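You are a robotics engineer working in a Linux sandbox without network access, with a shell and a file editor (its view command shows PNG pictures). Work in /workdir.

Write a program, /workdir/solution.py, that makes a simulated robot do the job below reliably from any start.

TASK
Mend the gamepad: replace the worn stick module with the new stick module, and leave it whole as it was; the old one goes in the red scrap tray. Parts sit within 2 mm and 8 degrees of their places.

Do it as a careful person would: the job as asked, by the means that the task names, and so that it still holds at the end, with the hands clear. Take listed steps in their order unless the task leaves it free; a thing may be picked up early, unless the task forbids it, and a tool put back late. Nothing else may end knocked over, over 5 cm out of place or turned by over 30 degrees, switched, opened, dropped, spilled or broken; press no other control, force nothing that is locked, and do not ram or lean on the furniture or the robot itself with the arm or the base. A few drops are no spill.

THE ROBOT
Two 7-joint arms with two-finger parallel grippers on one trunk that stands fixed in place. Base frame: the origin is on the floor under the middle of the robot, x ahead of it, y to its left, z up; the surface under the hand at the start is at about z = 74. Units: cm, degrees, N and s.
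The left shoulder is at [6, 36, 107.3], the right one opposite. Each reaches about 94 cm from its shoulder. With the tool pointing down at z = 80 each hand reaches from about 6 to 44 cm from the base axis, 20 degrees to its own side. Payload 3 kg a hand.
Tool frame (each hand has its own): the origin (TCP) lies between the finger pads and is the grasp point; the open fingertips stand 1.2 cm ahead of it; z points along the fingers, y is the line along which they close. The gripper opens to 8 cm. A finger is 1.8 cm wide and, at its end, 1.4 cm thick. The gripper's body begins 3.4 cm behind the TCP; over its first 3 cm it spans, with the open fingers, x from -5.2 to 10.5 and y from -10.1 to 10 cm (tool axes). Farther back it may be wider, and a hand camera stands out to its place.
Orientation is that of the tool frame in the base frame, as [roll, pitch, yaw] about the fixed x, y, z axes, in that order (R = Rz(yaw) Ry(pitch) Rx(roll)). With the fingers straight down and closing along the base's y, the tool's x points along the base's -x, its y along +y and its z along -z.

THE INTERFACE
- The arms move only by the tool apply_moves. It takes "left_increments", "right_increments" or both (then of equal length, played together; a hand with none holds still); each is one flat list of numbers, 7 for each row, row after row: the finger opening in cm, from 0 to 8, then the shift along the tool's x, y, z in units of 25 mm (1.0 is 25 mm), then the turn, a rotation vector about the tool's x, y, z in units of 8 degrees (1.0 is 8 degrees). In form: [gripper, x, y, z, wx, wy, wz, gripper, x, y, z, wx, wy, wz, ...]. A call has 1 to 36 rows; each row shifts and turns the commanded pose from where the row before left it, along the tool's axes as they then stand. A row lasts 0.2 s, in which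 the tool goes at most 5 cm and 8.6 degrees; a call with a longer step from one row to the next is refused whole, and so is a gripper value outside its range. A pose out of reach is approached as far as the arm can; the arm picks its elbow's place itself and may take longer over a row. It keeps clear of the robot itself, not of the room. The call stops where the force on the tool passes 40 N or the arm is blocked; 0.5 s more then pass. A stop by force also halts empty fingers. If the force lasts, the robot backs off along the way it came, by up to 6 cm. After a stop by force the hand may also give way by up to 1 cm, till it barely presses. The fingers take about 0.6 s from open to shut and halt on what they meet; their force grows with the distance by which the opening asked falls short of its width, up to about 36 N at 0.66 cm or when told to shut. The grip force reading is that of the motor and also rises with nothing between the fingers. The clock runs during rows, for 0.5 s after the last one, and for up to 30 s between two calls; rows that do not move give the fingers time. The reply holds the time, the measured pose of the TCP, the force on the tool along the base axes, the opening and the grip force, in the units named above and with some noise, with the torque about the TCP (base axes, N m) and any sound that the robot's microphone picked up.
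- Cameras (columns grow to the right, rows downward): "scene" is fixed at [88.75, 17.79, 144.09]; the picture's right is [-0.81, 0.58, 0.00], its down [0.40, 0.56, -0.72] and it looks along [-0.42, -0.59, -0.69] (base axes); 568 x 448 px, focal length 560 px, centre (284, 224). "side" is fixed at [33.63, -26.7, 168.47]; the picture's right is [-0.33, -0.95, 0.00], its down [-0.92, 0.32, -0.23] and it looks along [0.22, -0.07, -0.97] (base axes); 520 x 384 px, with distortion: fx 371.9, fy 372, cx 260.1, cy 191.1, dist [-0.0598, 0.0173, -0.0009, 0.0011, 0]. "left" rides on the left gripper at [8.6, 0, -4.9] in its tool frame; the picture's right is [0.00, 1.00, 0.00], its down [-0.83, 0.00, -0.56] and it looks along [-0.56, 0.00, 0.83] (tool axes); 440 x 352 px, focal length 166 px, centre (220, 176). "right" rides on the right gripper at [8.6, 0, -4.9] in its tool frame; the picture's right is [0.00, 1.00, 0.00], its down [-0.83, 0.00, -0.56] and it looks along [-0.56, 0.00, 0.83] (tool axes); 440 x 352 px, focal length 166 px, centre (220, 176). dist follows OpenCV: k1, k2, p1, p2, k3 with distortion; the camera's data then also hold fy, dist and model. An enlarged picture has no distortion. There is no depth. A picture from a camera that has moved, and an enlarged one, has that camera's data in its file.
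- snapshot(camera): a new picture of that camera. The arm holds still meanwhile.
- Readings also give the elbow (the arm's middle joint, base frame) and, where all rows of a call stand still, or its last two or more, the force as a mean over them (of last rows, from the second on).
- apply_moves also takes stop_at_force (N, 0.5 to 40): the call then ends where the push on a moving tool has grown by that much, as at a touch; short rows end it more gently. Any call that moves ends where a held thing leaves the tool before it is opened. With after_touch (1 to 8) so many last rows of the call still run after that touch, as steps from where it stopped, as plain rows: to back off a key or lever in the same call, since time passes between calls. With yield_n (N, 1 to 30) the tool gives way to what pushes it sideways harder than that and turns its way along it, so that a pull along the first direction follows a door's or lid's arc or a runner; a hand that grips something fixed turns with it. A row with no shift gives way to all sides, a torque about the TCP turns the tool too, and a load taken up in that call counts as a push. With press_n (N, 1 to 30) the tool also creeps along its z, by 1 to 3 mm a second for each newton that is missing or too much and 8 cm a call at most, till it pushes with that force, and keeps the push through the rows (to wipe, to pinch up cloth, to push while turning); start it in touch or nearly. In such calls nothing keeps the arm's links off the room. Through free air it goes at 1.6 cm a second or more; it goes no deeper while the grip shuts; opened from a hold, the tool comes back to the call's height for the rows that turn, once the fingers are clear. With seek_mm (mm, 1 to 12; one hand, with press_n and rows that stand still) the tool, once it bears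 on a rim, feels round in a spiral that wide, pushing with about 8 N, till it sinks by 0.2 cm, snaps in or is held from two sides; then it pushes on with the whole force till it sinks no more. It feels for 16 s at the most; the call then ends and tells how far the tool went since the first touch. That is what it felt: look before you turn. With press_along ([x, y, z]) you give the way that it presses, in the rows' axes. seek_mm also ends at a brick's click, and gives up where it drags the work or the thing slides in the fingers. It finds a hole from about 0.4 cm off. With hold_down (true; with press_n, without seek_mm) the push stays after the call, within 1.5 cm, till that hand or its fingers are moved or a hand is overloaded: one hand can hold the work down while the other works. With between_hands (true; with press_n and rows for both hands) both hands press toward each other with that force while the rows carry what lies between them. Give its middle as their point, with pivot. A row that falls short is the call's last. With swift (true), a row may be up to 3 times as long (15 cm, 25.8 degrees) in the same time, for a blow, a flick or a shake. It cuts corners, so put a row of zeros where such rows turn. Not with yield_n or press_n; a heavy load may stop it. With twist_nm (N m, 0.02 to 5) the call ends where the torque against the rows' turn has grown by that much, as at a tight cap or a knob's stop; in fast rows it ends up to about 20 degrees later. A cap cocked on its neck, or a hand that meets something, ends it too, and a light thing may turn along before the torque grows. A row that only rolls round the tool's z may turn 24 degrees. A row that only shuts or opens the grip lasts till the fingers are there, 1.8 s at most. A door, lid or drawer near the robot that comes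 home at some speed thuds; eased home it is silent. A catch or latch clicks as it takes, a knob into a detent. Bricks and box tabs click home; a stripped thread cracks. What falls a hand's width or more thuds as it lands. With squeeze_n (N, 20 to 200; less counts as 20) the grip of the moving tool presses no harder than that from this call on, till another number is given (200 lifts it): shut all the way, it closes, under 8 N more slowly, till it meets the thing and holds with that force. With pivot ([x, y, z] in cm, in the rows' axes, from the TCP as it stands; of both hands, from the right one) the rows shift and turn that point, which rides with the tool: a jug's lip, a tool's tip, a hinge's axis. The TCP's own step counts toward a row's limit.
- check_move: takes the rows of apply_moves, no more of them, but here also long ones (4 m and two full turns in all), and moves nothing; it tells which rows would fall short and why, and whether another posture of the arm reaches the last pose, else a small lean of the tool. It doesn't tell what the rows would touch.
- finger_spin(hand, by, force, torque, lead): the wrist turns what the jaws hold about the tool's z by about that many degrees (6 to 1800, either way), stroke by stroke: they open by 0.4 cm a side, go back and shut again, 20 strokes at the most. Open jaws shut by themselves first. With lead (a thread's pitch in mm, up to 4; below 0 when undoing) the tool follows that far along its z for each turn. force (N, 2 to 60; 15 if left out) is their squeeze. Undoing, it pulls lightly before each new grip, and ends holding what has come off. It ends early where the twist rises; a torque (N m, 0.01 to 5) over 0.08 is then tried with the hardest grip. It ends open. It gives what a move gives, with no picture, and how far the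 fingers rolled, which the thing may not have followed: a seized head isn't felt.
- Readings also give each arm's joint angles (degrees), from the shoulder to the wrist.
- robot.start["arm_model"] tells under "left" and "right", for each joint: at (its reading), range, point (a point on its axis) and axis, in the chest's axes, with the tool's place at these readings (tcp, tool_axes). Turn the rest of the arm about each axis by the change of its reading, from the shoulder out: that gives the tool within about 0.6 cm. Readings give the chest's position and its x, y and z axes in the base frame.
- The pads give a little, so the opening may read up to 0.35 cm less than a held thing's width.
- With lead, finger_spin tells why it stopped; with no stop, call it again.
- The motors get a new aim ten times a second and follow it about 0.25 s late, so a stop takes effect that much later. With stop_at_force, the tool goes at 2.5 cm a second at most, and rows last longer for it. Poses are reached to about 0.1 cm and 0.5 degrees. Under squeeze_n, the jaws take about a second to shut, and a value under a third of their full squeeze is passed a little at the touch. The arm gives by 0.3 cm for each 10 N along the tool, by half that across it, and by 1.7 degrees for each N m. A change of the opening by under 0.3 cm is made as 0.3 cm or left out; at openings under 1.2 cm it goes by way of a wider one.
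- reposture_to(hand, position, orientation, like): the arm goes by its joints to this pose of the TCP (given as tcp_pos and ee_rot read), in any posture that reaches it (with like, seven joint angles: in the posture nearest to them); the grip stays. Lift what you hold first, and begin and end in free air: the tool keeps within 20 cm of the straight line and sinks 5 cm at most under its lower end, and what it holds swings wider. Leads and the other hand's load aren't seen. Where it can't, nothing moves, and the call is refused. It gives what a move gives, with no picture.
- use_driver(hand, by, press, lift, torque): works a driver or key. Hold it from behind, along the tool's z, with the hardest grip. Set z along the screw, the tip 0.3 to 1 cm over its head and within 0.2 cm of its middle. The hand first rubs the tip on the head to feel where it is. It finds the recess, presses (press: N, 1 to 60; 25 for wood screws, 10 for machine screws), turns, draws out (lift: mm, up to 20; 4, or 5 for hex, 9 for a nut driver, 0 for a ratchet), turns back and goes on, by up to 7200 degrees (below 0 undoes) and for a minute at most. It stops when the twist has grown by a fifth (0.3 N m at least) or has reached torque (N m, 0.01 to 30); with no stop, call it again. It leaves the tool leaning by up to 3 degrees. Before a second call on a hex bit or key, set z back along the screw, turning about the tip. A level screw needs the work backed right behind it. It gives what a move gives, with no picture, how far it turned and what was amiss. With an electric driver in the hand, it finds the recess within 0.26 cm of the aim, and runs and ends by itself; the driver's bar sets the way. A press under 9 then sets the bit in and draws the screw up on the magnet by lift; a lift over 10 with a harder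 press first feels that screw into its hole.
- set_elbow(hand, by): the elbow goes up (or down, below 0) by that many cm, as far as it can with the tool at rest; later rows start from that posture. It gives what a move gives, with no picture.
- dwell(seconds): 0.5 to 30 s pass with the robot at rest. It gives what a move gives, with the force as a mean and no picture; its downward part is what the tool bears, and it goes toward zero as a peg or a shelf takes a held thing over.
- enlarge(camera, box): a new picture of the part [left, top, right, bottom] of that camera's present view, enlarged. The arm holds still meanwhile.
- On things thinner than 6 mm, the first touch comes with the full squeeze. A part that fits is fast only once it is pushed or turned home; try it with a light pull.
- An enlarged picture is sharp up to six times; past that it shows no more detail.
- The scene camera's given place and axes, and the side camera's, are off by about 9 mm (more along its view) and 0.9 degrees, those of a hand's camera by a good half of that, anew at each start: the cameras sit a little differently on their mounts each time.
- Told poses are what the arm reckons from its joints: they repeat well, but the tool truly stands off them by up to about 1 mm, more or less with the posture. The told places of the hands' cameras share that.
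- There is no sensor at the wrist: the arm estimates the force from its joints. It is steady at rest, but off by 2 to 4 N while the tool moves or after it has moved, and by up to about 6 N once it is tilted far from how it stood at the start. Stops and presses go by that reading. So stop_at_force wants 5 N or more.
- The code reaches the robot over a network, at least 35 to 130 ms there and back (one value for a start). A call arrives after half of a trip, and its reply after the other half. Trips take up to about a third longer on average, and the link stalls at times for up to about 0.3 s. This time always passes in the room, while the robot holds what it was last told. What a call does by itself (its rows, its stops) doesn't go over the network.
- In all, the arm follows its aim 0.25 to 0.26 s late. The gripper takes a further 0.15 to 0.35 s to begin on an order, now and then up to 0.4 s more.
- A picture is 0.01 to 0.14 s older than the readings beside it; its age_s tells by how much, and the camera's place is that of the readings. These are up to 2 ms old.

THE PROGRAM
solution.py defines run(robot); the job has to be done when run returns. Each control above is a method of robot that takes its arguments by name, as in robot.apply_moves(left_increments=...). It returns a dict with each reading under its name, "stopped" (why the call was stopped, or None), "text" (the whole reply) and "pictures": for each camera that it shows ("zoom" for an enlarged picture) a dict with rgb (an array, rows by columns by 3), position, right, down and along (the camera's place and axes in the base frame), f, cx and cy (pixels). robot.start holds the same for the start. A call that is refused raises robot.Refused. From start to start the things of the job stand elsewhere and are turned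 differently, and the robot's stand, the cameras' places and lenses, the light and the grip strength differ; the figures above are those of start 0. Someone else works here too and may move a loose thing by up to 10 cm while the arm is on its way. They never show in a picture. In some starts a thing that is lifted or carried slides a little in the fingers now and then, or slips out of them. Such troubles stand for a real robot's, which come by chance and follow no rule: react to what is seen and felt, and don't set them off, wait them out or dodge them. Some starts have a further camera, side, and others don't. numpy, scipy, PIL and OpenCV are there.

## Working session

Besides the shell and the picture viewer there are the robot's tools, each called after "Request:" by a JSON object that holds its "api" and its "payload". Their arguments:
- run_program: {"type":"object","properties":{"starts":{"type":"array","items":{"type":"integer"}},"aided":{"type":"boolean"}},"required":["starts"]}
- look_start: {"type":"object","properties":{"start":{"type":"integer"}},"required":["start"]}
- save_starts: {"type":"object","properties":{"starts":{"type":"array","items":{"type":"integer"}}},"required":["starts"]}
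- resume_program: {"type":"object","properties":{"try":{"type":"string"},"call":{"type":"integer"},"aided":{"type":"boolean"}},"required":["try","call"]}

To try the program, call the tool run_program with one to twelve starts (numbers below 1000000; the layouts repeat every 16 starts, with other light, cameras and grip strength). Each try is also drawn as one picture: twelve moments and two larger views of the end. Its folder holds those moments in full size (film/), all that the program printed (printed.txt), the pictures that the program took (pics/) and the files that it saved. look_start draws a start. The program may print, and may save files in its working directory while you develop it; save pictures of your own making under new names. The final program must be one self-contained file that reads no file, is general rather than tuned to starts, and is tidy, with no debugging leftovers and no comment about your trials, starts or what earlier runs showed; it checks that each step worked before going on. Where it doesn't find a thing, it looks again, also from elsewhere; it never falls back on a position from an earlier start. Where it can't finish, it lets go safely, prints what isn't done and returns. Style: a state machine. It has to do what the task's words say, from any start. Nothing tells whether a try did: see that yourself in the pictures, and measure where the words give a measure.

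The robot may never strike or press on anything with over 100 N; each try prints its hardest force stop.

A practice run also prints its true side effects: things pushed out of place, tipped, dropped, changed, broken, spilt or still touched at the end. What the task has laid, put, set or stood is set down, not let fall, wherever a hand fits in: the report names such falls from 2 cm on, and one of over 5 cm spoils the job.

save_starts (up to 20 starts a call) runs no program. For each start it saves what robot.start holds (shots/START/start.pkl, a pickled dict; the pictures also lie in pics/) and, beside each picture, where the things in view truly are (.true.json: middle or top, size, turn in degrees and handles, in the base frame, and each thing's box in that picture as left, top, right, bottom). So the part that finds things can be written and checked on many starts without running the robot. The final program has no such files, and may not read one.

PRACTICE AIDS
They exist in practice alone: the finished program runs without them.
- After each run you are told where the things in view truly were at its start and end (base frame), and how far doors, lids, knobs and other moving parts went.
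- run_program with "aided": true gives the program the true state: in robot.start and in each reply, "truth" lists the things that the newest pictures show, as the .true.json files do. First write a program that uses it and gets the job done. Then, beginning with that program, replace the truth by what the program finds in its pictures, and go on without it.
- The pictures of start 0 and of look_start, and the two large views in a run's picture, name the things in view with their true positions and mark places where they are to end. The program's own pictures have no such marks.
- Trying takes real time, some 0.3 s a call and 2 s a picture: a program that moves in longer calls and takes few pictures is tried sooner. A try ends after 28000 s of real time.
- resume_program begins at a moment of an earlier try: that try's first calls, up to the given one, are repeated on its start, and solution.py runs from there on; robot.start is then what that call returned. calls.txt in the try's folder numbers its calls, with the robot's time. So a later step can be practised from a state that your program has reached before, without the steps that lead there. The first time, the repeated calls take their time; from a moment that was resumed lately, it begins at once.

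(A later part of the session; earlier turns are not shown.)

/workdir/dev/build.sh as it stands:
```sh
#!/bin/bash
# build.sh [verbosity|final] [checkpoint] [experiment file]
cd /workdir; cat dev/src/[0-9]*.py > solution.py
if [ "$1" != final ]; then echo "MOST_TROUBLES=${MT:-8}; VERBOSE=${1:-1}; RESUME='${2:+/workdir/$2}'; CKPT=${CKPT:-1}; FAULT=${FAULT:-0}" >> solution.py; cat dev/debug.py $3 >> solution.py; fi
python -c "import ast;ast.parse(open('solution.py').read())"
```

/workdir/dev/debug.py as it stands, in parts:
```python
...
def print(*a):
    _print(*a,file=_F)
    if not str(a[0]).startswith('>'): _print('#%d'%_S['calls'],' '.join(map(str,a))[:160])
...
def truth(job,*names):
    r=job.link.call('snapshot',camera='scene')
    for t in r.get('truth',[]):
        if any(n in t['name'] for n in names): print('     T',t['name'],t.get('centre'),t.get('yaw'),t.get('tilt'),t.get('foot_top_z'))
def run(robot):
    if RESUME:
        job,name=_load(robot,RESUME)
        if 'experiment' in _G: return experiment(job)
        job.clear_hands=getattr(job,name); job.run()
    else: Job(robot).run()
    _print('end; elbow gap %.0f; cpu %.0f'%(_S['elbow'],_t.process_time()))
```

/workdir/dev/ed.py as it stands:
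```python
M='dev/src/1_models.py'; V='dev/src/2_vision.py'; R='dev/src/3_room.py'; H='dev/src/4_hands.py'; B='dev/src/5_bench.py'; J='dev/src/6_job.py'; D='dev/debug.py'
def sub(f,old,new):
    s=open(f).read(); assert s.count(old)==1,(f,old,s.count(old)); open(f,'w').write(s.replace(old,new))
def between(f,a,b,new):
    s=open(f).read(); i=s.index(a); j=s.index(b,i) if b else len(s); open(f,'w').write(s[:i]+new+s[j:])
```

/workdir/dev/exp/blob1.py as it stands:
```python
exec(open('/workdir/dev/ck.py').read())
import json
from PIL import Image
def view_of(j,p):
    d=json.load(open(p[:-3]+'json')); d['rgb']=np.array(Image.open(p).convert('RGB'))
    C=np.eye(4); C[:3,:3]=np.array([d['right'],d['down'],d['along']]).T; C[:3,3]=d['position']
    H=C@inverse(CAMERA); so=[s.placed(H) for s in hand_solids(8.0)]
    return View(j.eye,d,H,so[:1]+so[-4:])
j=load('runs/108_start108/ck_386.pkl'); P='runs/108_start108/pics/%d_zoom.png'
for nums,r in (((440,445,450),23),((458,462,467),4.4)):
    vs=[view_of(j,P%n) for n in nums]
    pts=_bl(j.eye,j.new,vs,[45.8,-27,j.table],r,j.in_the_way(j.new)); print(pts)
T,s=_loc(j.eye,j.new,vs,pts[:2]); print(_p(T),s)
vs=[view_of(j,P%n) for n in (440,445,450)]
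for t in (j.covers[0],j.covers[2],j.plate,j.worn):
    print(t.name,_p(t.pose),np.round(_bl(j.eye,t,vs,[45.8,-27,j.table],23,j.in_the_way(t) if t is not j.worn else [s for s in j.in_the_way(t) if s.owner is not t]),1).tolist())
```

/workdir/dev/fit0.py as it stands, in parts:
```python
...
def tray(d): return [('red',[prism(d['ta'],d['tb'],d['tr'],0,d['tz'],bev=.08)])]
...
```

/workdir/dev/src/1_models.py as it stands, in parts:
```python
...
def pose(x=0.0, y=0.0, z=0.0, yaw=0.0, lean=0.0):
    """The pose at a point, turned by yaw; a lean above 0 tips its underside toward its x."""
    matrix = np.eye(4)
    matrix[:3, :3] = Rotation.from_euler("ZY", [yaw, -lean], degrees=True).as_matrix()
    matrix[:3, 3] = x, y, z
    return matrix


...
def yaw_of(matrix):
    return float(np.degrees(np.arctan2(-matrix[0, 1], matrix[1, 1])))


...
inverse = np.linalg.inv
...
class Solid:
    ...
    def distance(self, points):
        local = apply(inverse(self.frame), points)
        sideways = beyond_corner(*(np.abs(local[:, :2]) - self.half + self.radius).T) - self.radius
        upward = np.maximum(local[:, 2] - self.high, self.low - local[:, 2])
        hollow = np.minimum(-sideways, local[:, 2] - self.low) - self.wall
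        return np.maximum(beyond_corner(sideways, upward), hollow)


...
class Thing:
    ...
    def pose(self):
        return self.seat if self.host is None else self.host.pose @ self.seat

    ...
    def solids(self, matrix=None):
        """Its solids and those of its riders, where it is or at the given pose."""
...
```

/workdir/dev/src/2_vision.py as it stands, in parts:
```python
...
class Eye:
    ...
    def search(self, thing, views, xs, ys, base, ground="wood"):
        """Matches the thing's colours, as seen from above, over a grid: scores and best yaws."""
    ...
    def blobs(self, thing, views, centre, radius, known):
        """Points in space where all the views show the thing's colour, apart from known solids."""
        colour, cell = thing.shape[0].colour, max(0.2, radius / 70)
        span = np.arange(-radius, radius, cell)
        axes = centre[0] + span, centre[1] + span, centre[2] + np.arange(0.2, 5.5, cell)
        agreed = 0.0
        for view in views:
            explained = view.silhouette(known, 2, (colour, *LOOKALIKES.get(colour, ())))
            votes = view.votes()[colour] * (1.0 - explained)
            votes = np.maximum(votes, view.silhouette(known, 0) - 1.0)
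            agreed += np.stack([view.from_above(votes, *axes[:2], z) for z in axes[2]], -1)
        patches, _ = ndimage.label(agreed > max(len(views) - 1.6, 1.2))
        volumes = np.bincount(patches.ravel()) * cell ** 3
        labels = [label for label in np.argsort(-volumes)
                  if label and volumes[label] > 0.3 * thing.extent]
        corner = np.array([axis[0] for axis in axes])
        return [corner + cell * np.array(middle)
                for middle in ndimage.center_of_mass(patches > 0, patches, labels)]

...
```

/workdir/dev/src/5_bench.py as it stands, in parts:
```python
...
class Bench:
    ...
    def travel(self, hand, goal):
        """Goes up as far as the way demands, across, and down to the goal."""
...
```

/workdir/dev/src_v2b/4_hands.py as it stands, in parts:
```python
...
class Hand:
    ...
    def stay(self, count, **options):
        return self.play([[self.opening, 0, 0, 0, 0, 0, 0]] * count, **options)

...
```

```bash
cd /workdir; python - <<'E'
exec(open('dev/ed.py').read())
sub(V,"volumes[label] > 0.3 * thing.extent]","volumes[label] > 0.23 * thing.extent ** 2]")
sub(V,'''"""Points in space where all the views show the thing's colour, apart from known solids."""''','''"""Points where the views show the thing's colour, unless known solids hide or explain it."""''')
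E
awk 'length>100{print FILENAME": "FNR}' dev/src/*.py; python dev/exp/blob1.py; dev/build.sh 1 runs/108_start108/ck_386.pkl
```

```text
dev/src/2_vision.py: 200
[array([ 45.59, -27.52,  75.2 ]), array([ 46.6 , -26.4 ,  75.26])]
[array([ 45.59, -26.85,  75.24])]
(45.80 -26.92 74.45 y69.4 t0.6) 0.9299516908212561
right cap (60.30 -15.67 74.06 y-92.4 t0.0) [[60.3, -15.7, 75.2]]
direction disc (57.47 -10.85 74.06 y-91.9 t0.0) [[57.3, -11.0, 75.0], [23.5, -26.2, 78.4], [23.2, -20.5, 76.9], [24.6, -30.5, 76.2]]
faceplate (61.11 -40.97 74.06 y178.1 t0.0) [[60.0, -40.4, 76.2], [67.7, -17.8, 78.5]]
worn module (42.83 -28.21 74.46 y-120.5 t0.0) []
```

Request:
{"api": "resume_program", "payload": {"try": "108_start108", "call": 387, "aided": true}}

```text
start 108: the program ran to its end; ended at 1008 s after 354 calls; force stops 0; side effects: none; picture: runs/109_start108/film.png
truly, at the start (base frame, cm): gamepad shell middle [59.3, -24.1, 75.9], turned -97.0 degrees; stick module middle [48.1, -5.4, 76.0], turned -119.0 degrees; faceplate middle [61.3, -24.3, 76.8], turned -97.0 degrees; thumb cap middle [60.6, -22.3, 78.1], turned -97.0 degrees; thumb cap middle [60.2, -26.1, 78.1], turned -97.0 degrees; direction disc middle [62.4, -19.6, 77.7], turned -97.0 degrees; red scrap tray top [42.9, -28.2, 74.4], turned -121.0 degrees; red scrap tray middle [42.9, -28.2, 75.0], turned 59.0 degrees; wiring chart middle [79.4, 21.5, 92.8], turned -90.0 degrees; blue plug middle [47.4, 2.6, 74.6], turned -90.0 degrees; pink parts holder middle [48.1, -5.4, 74.5], turned -119.0 degrees; blue plug middle [47.4, 7.4, 74.6], turned -90.0 degrees; orange plug middle [47.4, 13.6, 74.5], turned -90.0 degrees; orange plug middle [47.4, 18.4, 74.5], turned -90.0 degrees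; gamepad leaflet middle [80.2, -29.0, 87.3], turned -91.0 degrees; green plug middle [47.7, 24.6, 74.6], turned -90.0 degrees
truly, at the end (base frame, cm): gamepad shell middle [59.6, -24.2, 75.9], turned -98.0 degrees; stick module middle [61.0, -22.4, 76.8], turned 83.0 degrees; faceplate middle [61.6, -24.4, 76.8], turned -98.0 degrees; thumb cap middle [61.0, -22.4, 78.1], turned -90.0 degrees; thumb cap middle [60.4, -26.2, 78.1], turned -97.0 degrees; direction disc middle [62.9, -19.8, 77.7], turned -99.0 degrees; worn stick module middle [42.8, -28.3, 75.8], turned -93.0 degrees; red scrap tray top [42.9, -28.2, 74.4], turned -121.0 degrees; gamepad leaflet middle [80.2, -29.0, 87.3], turned -91.0 degrees; red scrap tray middle [42.9, -28.2, 75.0], turned 59.0 degrees; green lead middle [36.2, 27.0, 74.3]; pink parts holder middle [48.1, -5.4, 74.5], turned -119.0 degrees; lens brush middle [37.0, 49.0, 78.4], turned -90.0 degrees; orange lead middle [36.2, 16.0, 74.3]; green plug middle [47.7, 29.4, 74.6], turned -90.0 degrees; green plug middle [47.7, 24.6, 74.6], turned -90.0 degrees
end; elbow gap 17; cpu 18
```

```bash
cd /workdir; python - <<'E'
exec(open('dev/ed.py').read())
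sub(V,'''"""Points where the views show the thing's colour, unless known solids hide or explain it."""''','''"""Points where each view has the thing's colour, or a known solid to hide or mimic it."""''')
E
awk 'length>100{print FILENAME": "FNR}' dev/src/*.py; grep "^> \(fit\|park\)" runs/108_start123/log.txt | tr '\n' ';'
cat > dev/exp/e45.py <<'E'
def experiment(job):
    hand,load=job.right,job.right.load
    goal=pose(*(job.tray.pose@pose(*OFF))[:2,3],job.table+3.2,yaw_of(load.pose))@inverse(load.seat)
    job.travel(hand,goal)
    job.link.robot.apply_moves(right_increments=[hand.width+1.2,0,0,0,0,0,0]*6)
    try: hand.stay(6)
    except Trouble as t: print(t)
    truth(job,'cap','disc','worn')
    job.clear_hands=job.recover; job.run()
OFF=(2.5,0.0)
E
```

```text
> park right cap #109 t150 elb 17;> park left cap #145 t200 elb 17;> park direction disc #192 t272 elb 17;> park faceplate #245 t352 elb 16;> fit new module #342 t488 elb 16;> fit faceplate #386 t556 elb 16;> fit direction disc #430 t617 elb 16;> fit left cap #475 t672 elb 16;> fit right cap #509 t719 elb 16;
```

```bash
cd /workdir; MT=6 dev/build.sh 1 runs/108_start123/ck_509.pkl dev/exp/e45.py
```

```text
(no output)
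```

Request:
{"api": "resume_program", "payload": {"try": "108_start123", "call": 509, "aided": true}}

```text
start 123: the program ran to its end; ended at 1134 s after 254 calls; force stops 0; side effects: none; picture: runs/110_start123/film.png
truly, at the start (base frame, cm): gamepad shell middle [62.6, -32.9, 75.9], turned -39.0 degrees; stick module middle [65.4, -15.4, 76.0], turned -74.0 degrees; faceplate middle [63.9, -31.4, 76.8], turned -39.0 degrees; thumb cap middle [61.9, -30.8, 78.1], turned -39.0 degrees; thumb cap middle [64.8, -33.3, 78.1], turned -39.0 degrees; direction disc middle [60.6, -27.8, 77.7], turned -39.0 degrees; red scrap tray top [53.2, -14.4, 74.4], turned 83.0 degrees; blue plug middle [57.4, 2.6, 74.6], turned -90.0 degrees; blue plug middle [57.4, 7.4, 74.6], turned -90.0 degrees; orange plug middle [57.4, 13.6, 74.5], turned -90.0 degrees; blue lead middle [46.2, 5.0, 74.3]; orange plug middle [57.4, 18.4, 74.5], turned -90.0 degrees; orange lead middle [46.2, 16.0, 74.3]; red scrap tray middle [53.2, -14.4, 75.0], turned -97.0 degrees; pink parts holder middle [65.4, -15.4, 74.5], turned -74.0 degrees; green plug middle [57.7, 24.6, 74.6], turned -90.0 degrees
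truly, at the end (base frame, cm): gamepad shell middle [54.5, -30.0, 75.9], turned -93.0 degrees; stick module middle [55.6, -28.1, 76.8], turned -93.0 degrees; stick module middle [55.5, -31.9, 76.8], turned -93.0 degrees; faceplate middle [56.5, -30.1, 76.8], turned -93.0 degrees; thumb cap middle [55.7, -28.1, 78.1], turned -93.0 degrees; thumb cap middle [53.2, -17.0, 75.3], turned -92.0 degrees; direction disc middle [57.3, -25.3, 77.7], turned -93.0 degrees; worn stick module middle [53.2, -14.4, 75.8], turned -93.0 degrees; red scrap tray top [53.2, -14.4, 74.4], turned 83.0 degrees; red scrap tray middle [53.2, -14.4, 75.0], turned -97.0 degrees; pink parts holder middle [65.4, -15.4, 74.5], turned -74.0 degrees; blue plug middle [57.4, 2.6, 74.6], turned -90.0 degrees; blue lead middle [46.2, 5.0, 74.3]; blue plug middle [57.4, 7.4, 74.6], turned -90.0 degrees; green lead middle [46.2, 27.0, 74.3]; gamepad leaflet middle [90.0, -23.4, 87.3], turned -96.0 degrees
#512 the right cap has slipped
#513      T thumb cap [55.7, -28.1, 78.1] -93.0 0 [77.2, 78.9]
#513      T thumb cap [53.2, -17.0, 75.3] -92.0 0 [74.4, 76.1]
#513      T direction disc [57.3, -25.3, 77.7] -93.0 0 [77.2, 78.1]
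#513      T worn stick module [53.2, -14.4, 75.8] -93.0 0 [74.4, 77.2]
#513 LOST right cap (53.19 -16.97 77.28 y-92.4 t0.4) pad (56.49 -30.01 73.99 y-93.2 t0.0)
#550 drag: the hand has no room at the right cap
#586 drag: the hand has no room at the right cap
#621 drag: the hand has no room at the right cap
#656 drag: the hand has no room at the right cap
#691 drag: the hand has no room at the right cap
#726 drag: the hand has no room at the right cap
#761 drag: the hand has no room at the right cap
#762 not done: the right cap is not on the pad
#762 not done: the gamepad is not back in its place
```

```bash
cd /workdir; grep -v " fit [a-z ]* (" runs/110_start123/log.txt | head -40 | cut -c1-190
```

```text
the right cap has slipped
     T thumb cap [55.7, -28.1, 78.1] -93.0 0 [77.2, 78.9]
     T thumb cap [53.2, -17.0, 75.3] -92.0 0 [74.4, 76.1]
     T direction disc [57.3, -25.3, 77.7] -93.0 0 [77.2, 78.1]
     T worn stick module [53.2, -14.4, 75.8] -93.0 0 [74.4, 77.2]
LOST right cap (53.19 -16.97 77.28 y-92.4 t0.4) pad (56.49 -30.01 73.99 y-93.2 t0.0)
> recover right cap #513 t726 elb 20
> take_stock right cap #516 t732 elb 20
> seek right cap #516 t732 elb 20
   blobs [ 53.23 -16.95  75.71]
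   blobs [ 53.21 -16.92  75.45]
   f57 LOCATE right cap [[ 53.21 -16.92  75.45]] (53.22 -16.97 74.45 y155.1 t0.3) 0.90 T[-0. -0.  0.] y-92.0 t0 cpu 2
> rescue right cap #550 t775 elb 19
> make_room right cap #550 t775 elb 19
> drag right cap #550 t775 elb 19
drag: the hand has no room at the right cap
> recover right cap #550 t775 elb 19
> take_stock right cap #551 t807 elb 19
> seek right cap #551 t807 elb 19
   blobs [ 53.23 -16.94  75.63]
   blobs [ 53.21 -16.91  75.45]
   f64 LOCATE right cap [[ 53.21 -16.91  75.45]] (53.23 -16.96 74.44 y-45.0 t0.8) 0.90 T[-0. -0.  0.] y-92.0 t0 cpu 2
> rescue right cap #586 t850 elb 19
> make_room right cap #586 t850 elb 19
> drag right cap #586 t850 elb 19
drag: the hand has no room at the right cap
> recover right cap #586 t850 elb 19
> take_stock right cap #587 t858 elb 19
> seek right cap #587 t858 elb 19
   blobs [ 53.21 -16.94  75.67]
   blobs [ 53.2  -16.9   75.44]
   f71 LOCATE right cap [[ 53.2  -16.9   75.44]] (53.22 -16.95 74.43 y160.1 t0.2) 0.90 T[-0.  -0.1  0. ] y-92.0 t0 cpu 2
> rescue right cap #621 t900 elb 19
> make_room right cap #621 t900 elb 19
> drag right cap #621 t900 elb 19
drag: the hand has no room at the right cap
> recover right cap #621 t900 elb 19
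> take_stock right cap #622 t932 elb 19
> seek right cap #622 t932 elb 19
   blobs [ 53.23 -16.95  75.65]
```

```bash
cd /workdir; grep "GRIP" runs/109_start108/log.txt | cut -c1-200; diff dev/src_v2b/1_models.py dev/src/1_models.py | head -60; grep -n "Solid.wall" dev/debug.py
```

```text
   GRIP [ 19  11  -5 155   5  14 -31] new module hand (45.71 -26.96 77.68 y39.4 t1.0) rel (0.00 0.00 3.20 y60.0 t0.0) w 0.55 spare 0.01
85a86,91
> def beyond_corner(first, second):
>     """The signed distance from a square corner, given those from its two faces."""
>     outside = np.hypot(np.maximum(first, 0.0), np.maximum(second, 0.0))
>     return outside + np.minimum(np.maximum(first, second), 0.0)
> 
> 
87c93,96
<     """An upright prism with rounded corners. Only a sharp one is exact enough to be fitted."""
---
>     """An upright prism with rounded corners. Only a sharp one is exact enough to be fitted.
> 
>     Given the thickness of a wall, it is hollow and open at the top.
>     """
89c98,99
<     def __init__(self, colour, half, radius, low, high, at=(0, 0, 0), bevel=0.0, sharp=True):
---
>     def __init__(self, colour, half, radius, low, high, at=(0, 0, 0), bevel=0.0, sharp=True,
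>                  wall=np.inf):
91c101
<         self.low, self.high, self.sharp = low, high, sharp
---
>         self.low, self.high, self.sharp, self.wall = low, high, sharp, wall
117,118c127
<         beyond = np.maximum(np.abs(local[:, :2]) - self.half + self.radius, 0.0)
<         sideways = np.hypot(*beyond.T) - self.radius
---
>         sideways = beyond_corner(*(np.abs(local[:, :2]) - self.half + self.radius).T) - self.radius
120,121c129,130
<         outside = np.hypot(np.maximum(sideways, 0.0), np.maximum(upward, 0.0))
<         return outside + np.minimum(np.maximum(sideways, upward), 0.0)
---
>         hollow = np.minimum(-sideways, local[:, 2] - self.low) - self.wall
>         return np.maximum(beyond_corner(sideways, upward), hollow)
151c160
< TRAY = [Solid("red", (4.15, 3.65), 0.85, 0.0, 2.0, bevel=0.05)]
---
> TRAY = [Solid("red", (4.15, 3.65), 0.85, 0.0, 2.0, bevel=0.05, wall=0.4)]
108:Solid.wall=np.inf
```

```bash
cd /workdir; cp dev/src_v2b/1_models.py dev/src/1_models.py; sed -i '/^Solid.wall=np.inf$/d' dev/debug.py; python - <<'E'
exec(open('/workdir/dev/ck.py').read())
import re
tot=0;n=0
for run in sorted(glob.glob('runs/10[58]_start*')):
    m=re.search(r'> tell_worn\s+#(\d+)',open(run+'/log.txt').read())
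    if not m: continue
    j=load(run+'/ck_%03d.pkl'%int(m[1])); out=[]
    for p in j.covers:
        a=(j.pad.pose@p.home)[:3,3]; b=p.pose[:3,3]; pts=np.linspace(a,b,40); pts[:,2]=j.table+1
        f=(j.tray.solids()[0].distance(pts)<0).mean(); out.append('%.0fcm %.0f%%'%(np.hypot(*(a-b)[:2]),100*f))
        if p is not j.plate: tot+=f;n+=1
    print(run[-3:],out)
print(tot/n)
E
```

```text
104 ['11cm 0%', '12cm 0%', '8cm 0%', '15cm 0%']
105 ['9cm 0%', '9cm 0%', '16cm 0%', '25cm 0%']
106 ['11cm 0%', '13cm 0%', '17cm 0%', '11cm 0%']
107 ['12cm 0%', '13cm 0%', '16cm 0%', '10cm 0%']
108 ['15cm 0%', '11cm 0%', '13cm 0%', '15cm 0%']
109 ['14cm 0%', '13cm 0%', '17cm 0%', '12cm 0%']
110 ['12cm 0%', '13cm 0%', '13cm 0%', '10cm 0%']
111 ['14cm 0%', '9cm 0%', '9cm 0%', '20cm 0%']
112 ['11cm 0%', '11cm 0%', '14cm 0%', '16cm 0%']
113 ['12cm 0%', '9cm 0%', '8cm 0%', '10cm 0%']
114 ['10cm 0%', '12cm 0%', '9cm 0%', '18cm 0%']
115 ['10cm 0%', '13cm 0%', '14cm 0%', '25cm 0%']
105 ['16cm 0%', '9cm 0%', '18cm 0%', '26cm 0%']
106 ['11cm 0%', '9cm 0%', '10cm 0%', '9cm 0%']
108 ['15cm 0%', '9cm 0%', '12cm 0%', '15cm 0%']
110 ['10cm 0%', '12cm 0%', '13cm 0%', '10cm 0%']
116 ['9cm 0%', '10cm 0%', '12cm 0%', '15cm 0%']
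117 ['13cm 0%', '13cm 0%', '19cm 0%', '17cm 0%']
118 ['11cm 0%', '12cm 0%', '9cm 0%', '20cm 0%']
119 ['10cm 0%', '9cm 0%', '9cm 0%', '14cm 0%']
120 ['15cm 0%', '14cm 0%', '20cm 0%', '15cm 0%']
121 ['9cm 0%', '11cm 0%', '13cm 0%', '26cm 0%']
122 ['11cm 0%', '9cm 0%', '13cm 0%', '11cm 0%']
123 ['12cm 0%', '13cm 0%', '20cm 0%', '10cm 0%']
0.0
```

```bash
cd /workdir; FAULT=0.03 MT=12 dev/build.sh 1; awk 'length>100{print FILENAME": "FNR}' dev/src/*.py
```

```text
(no output)
```

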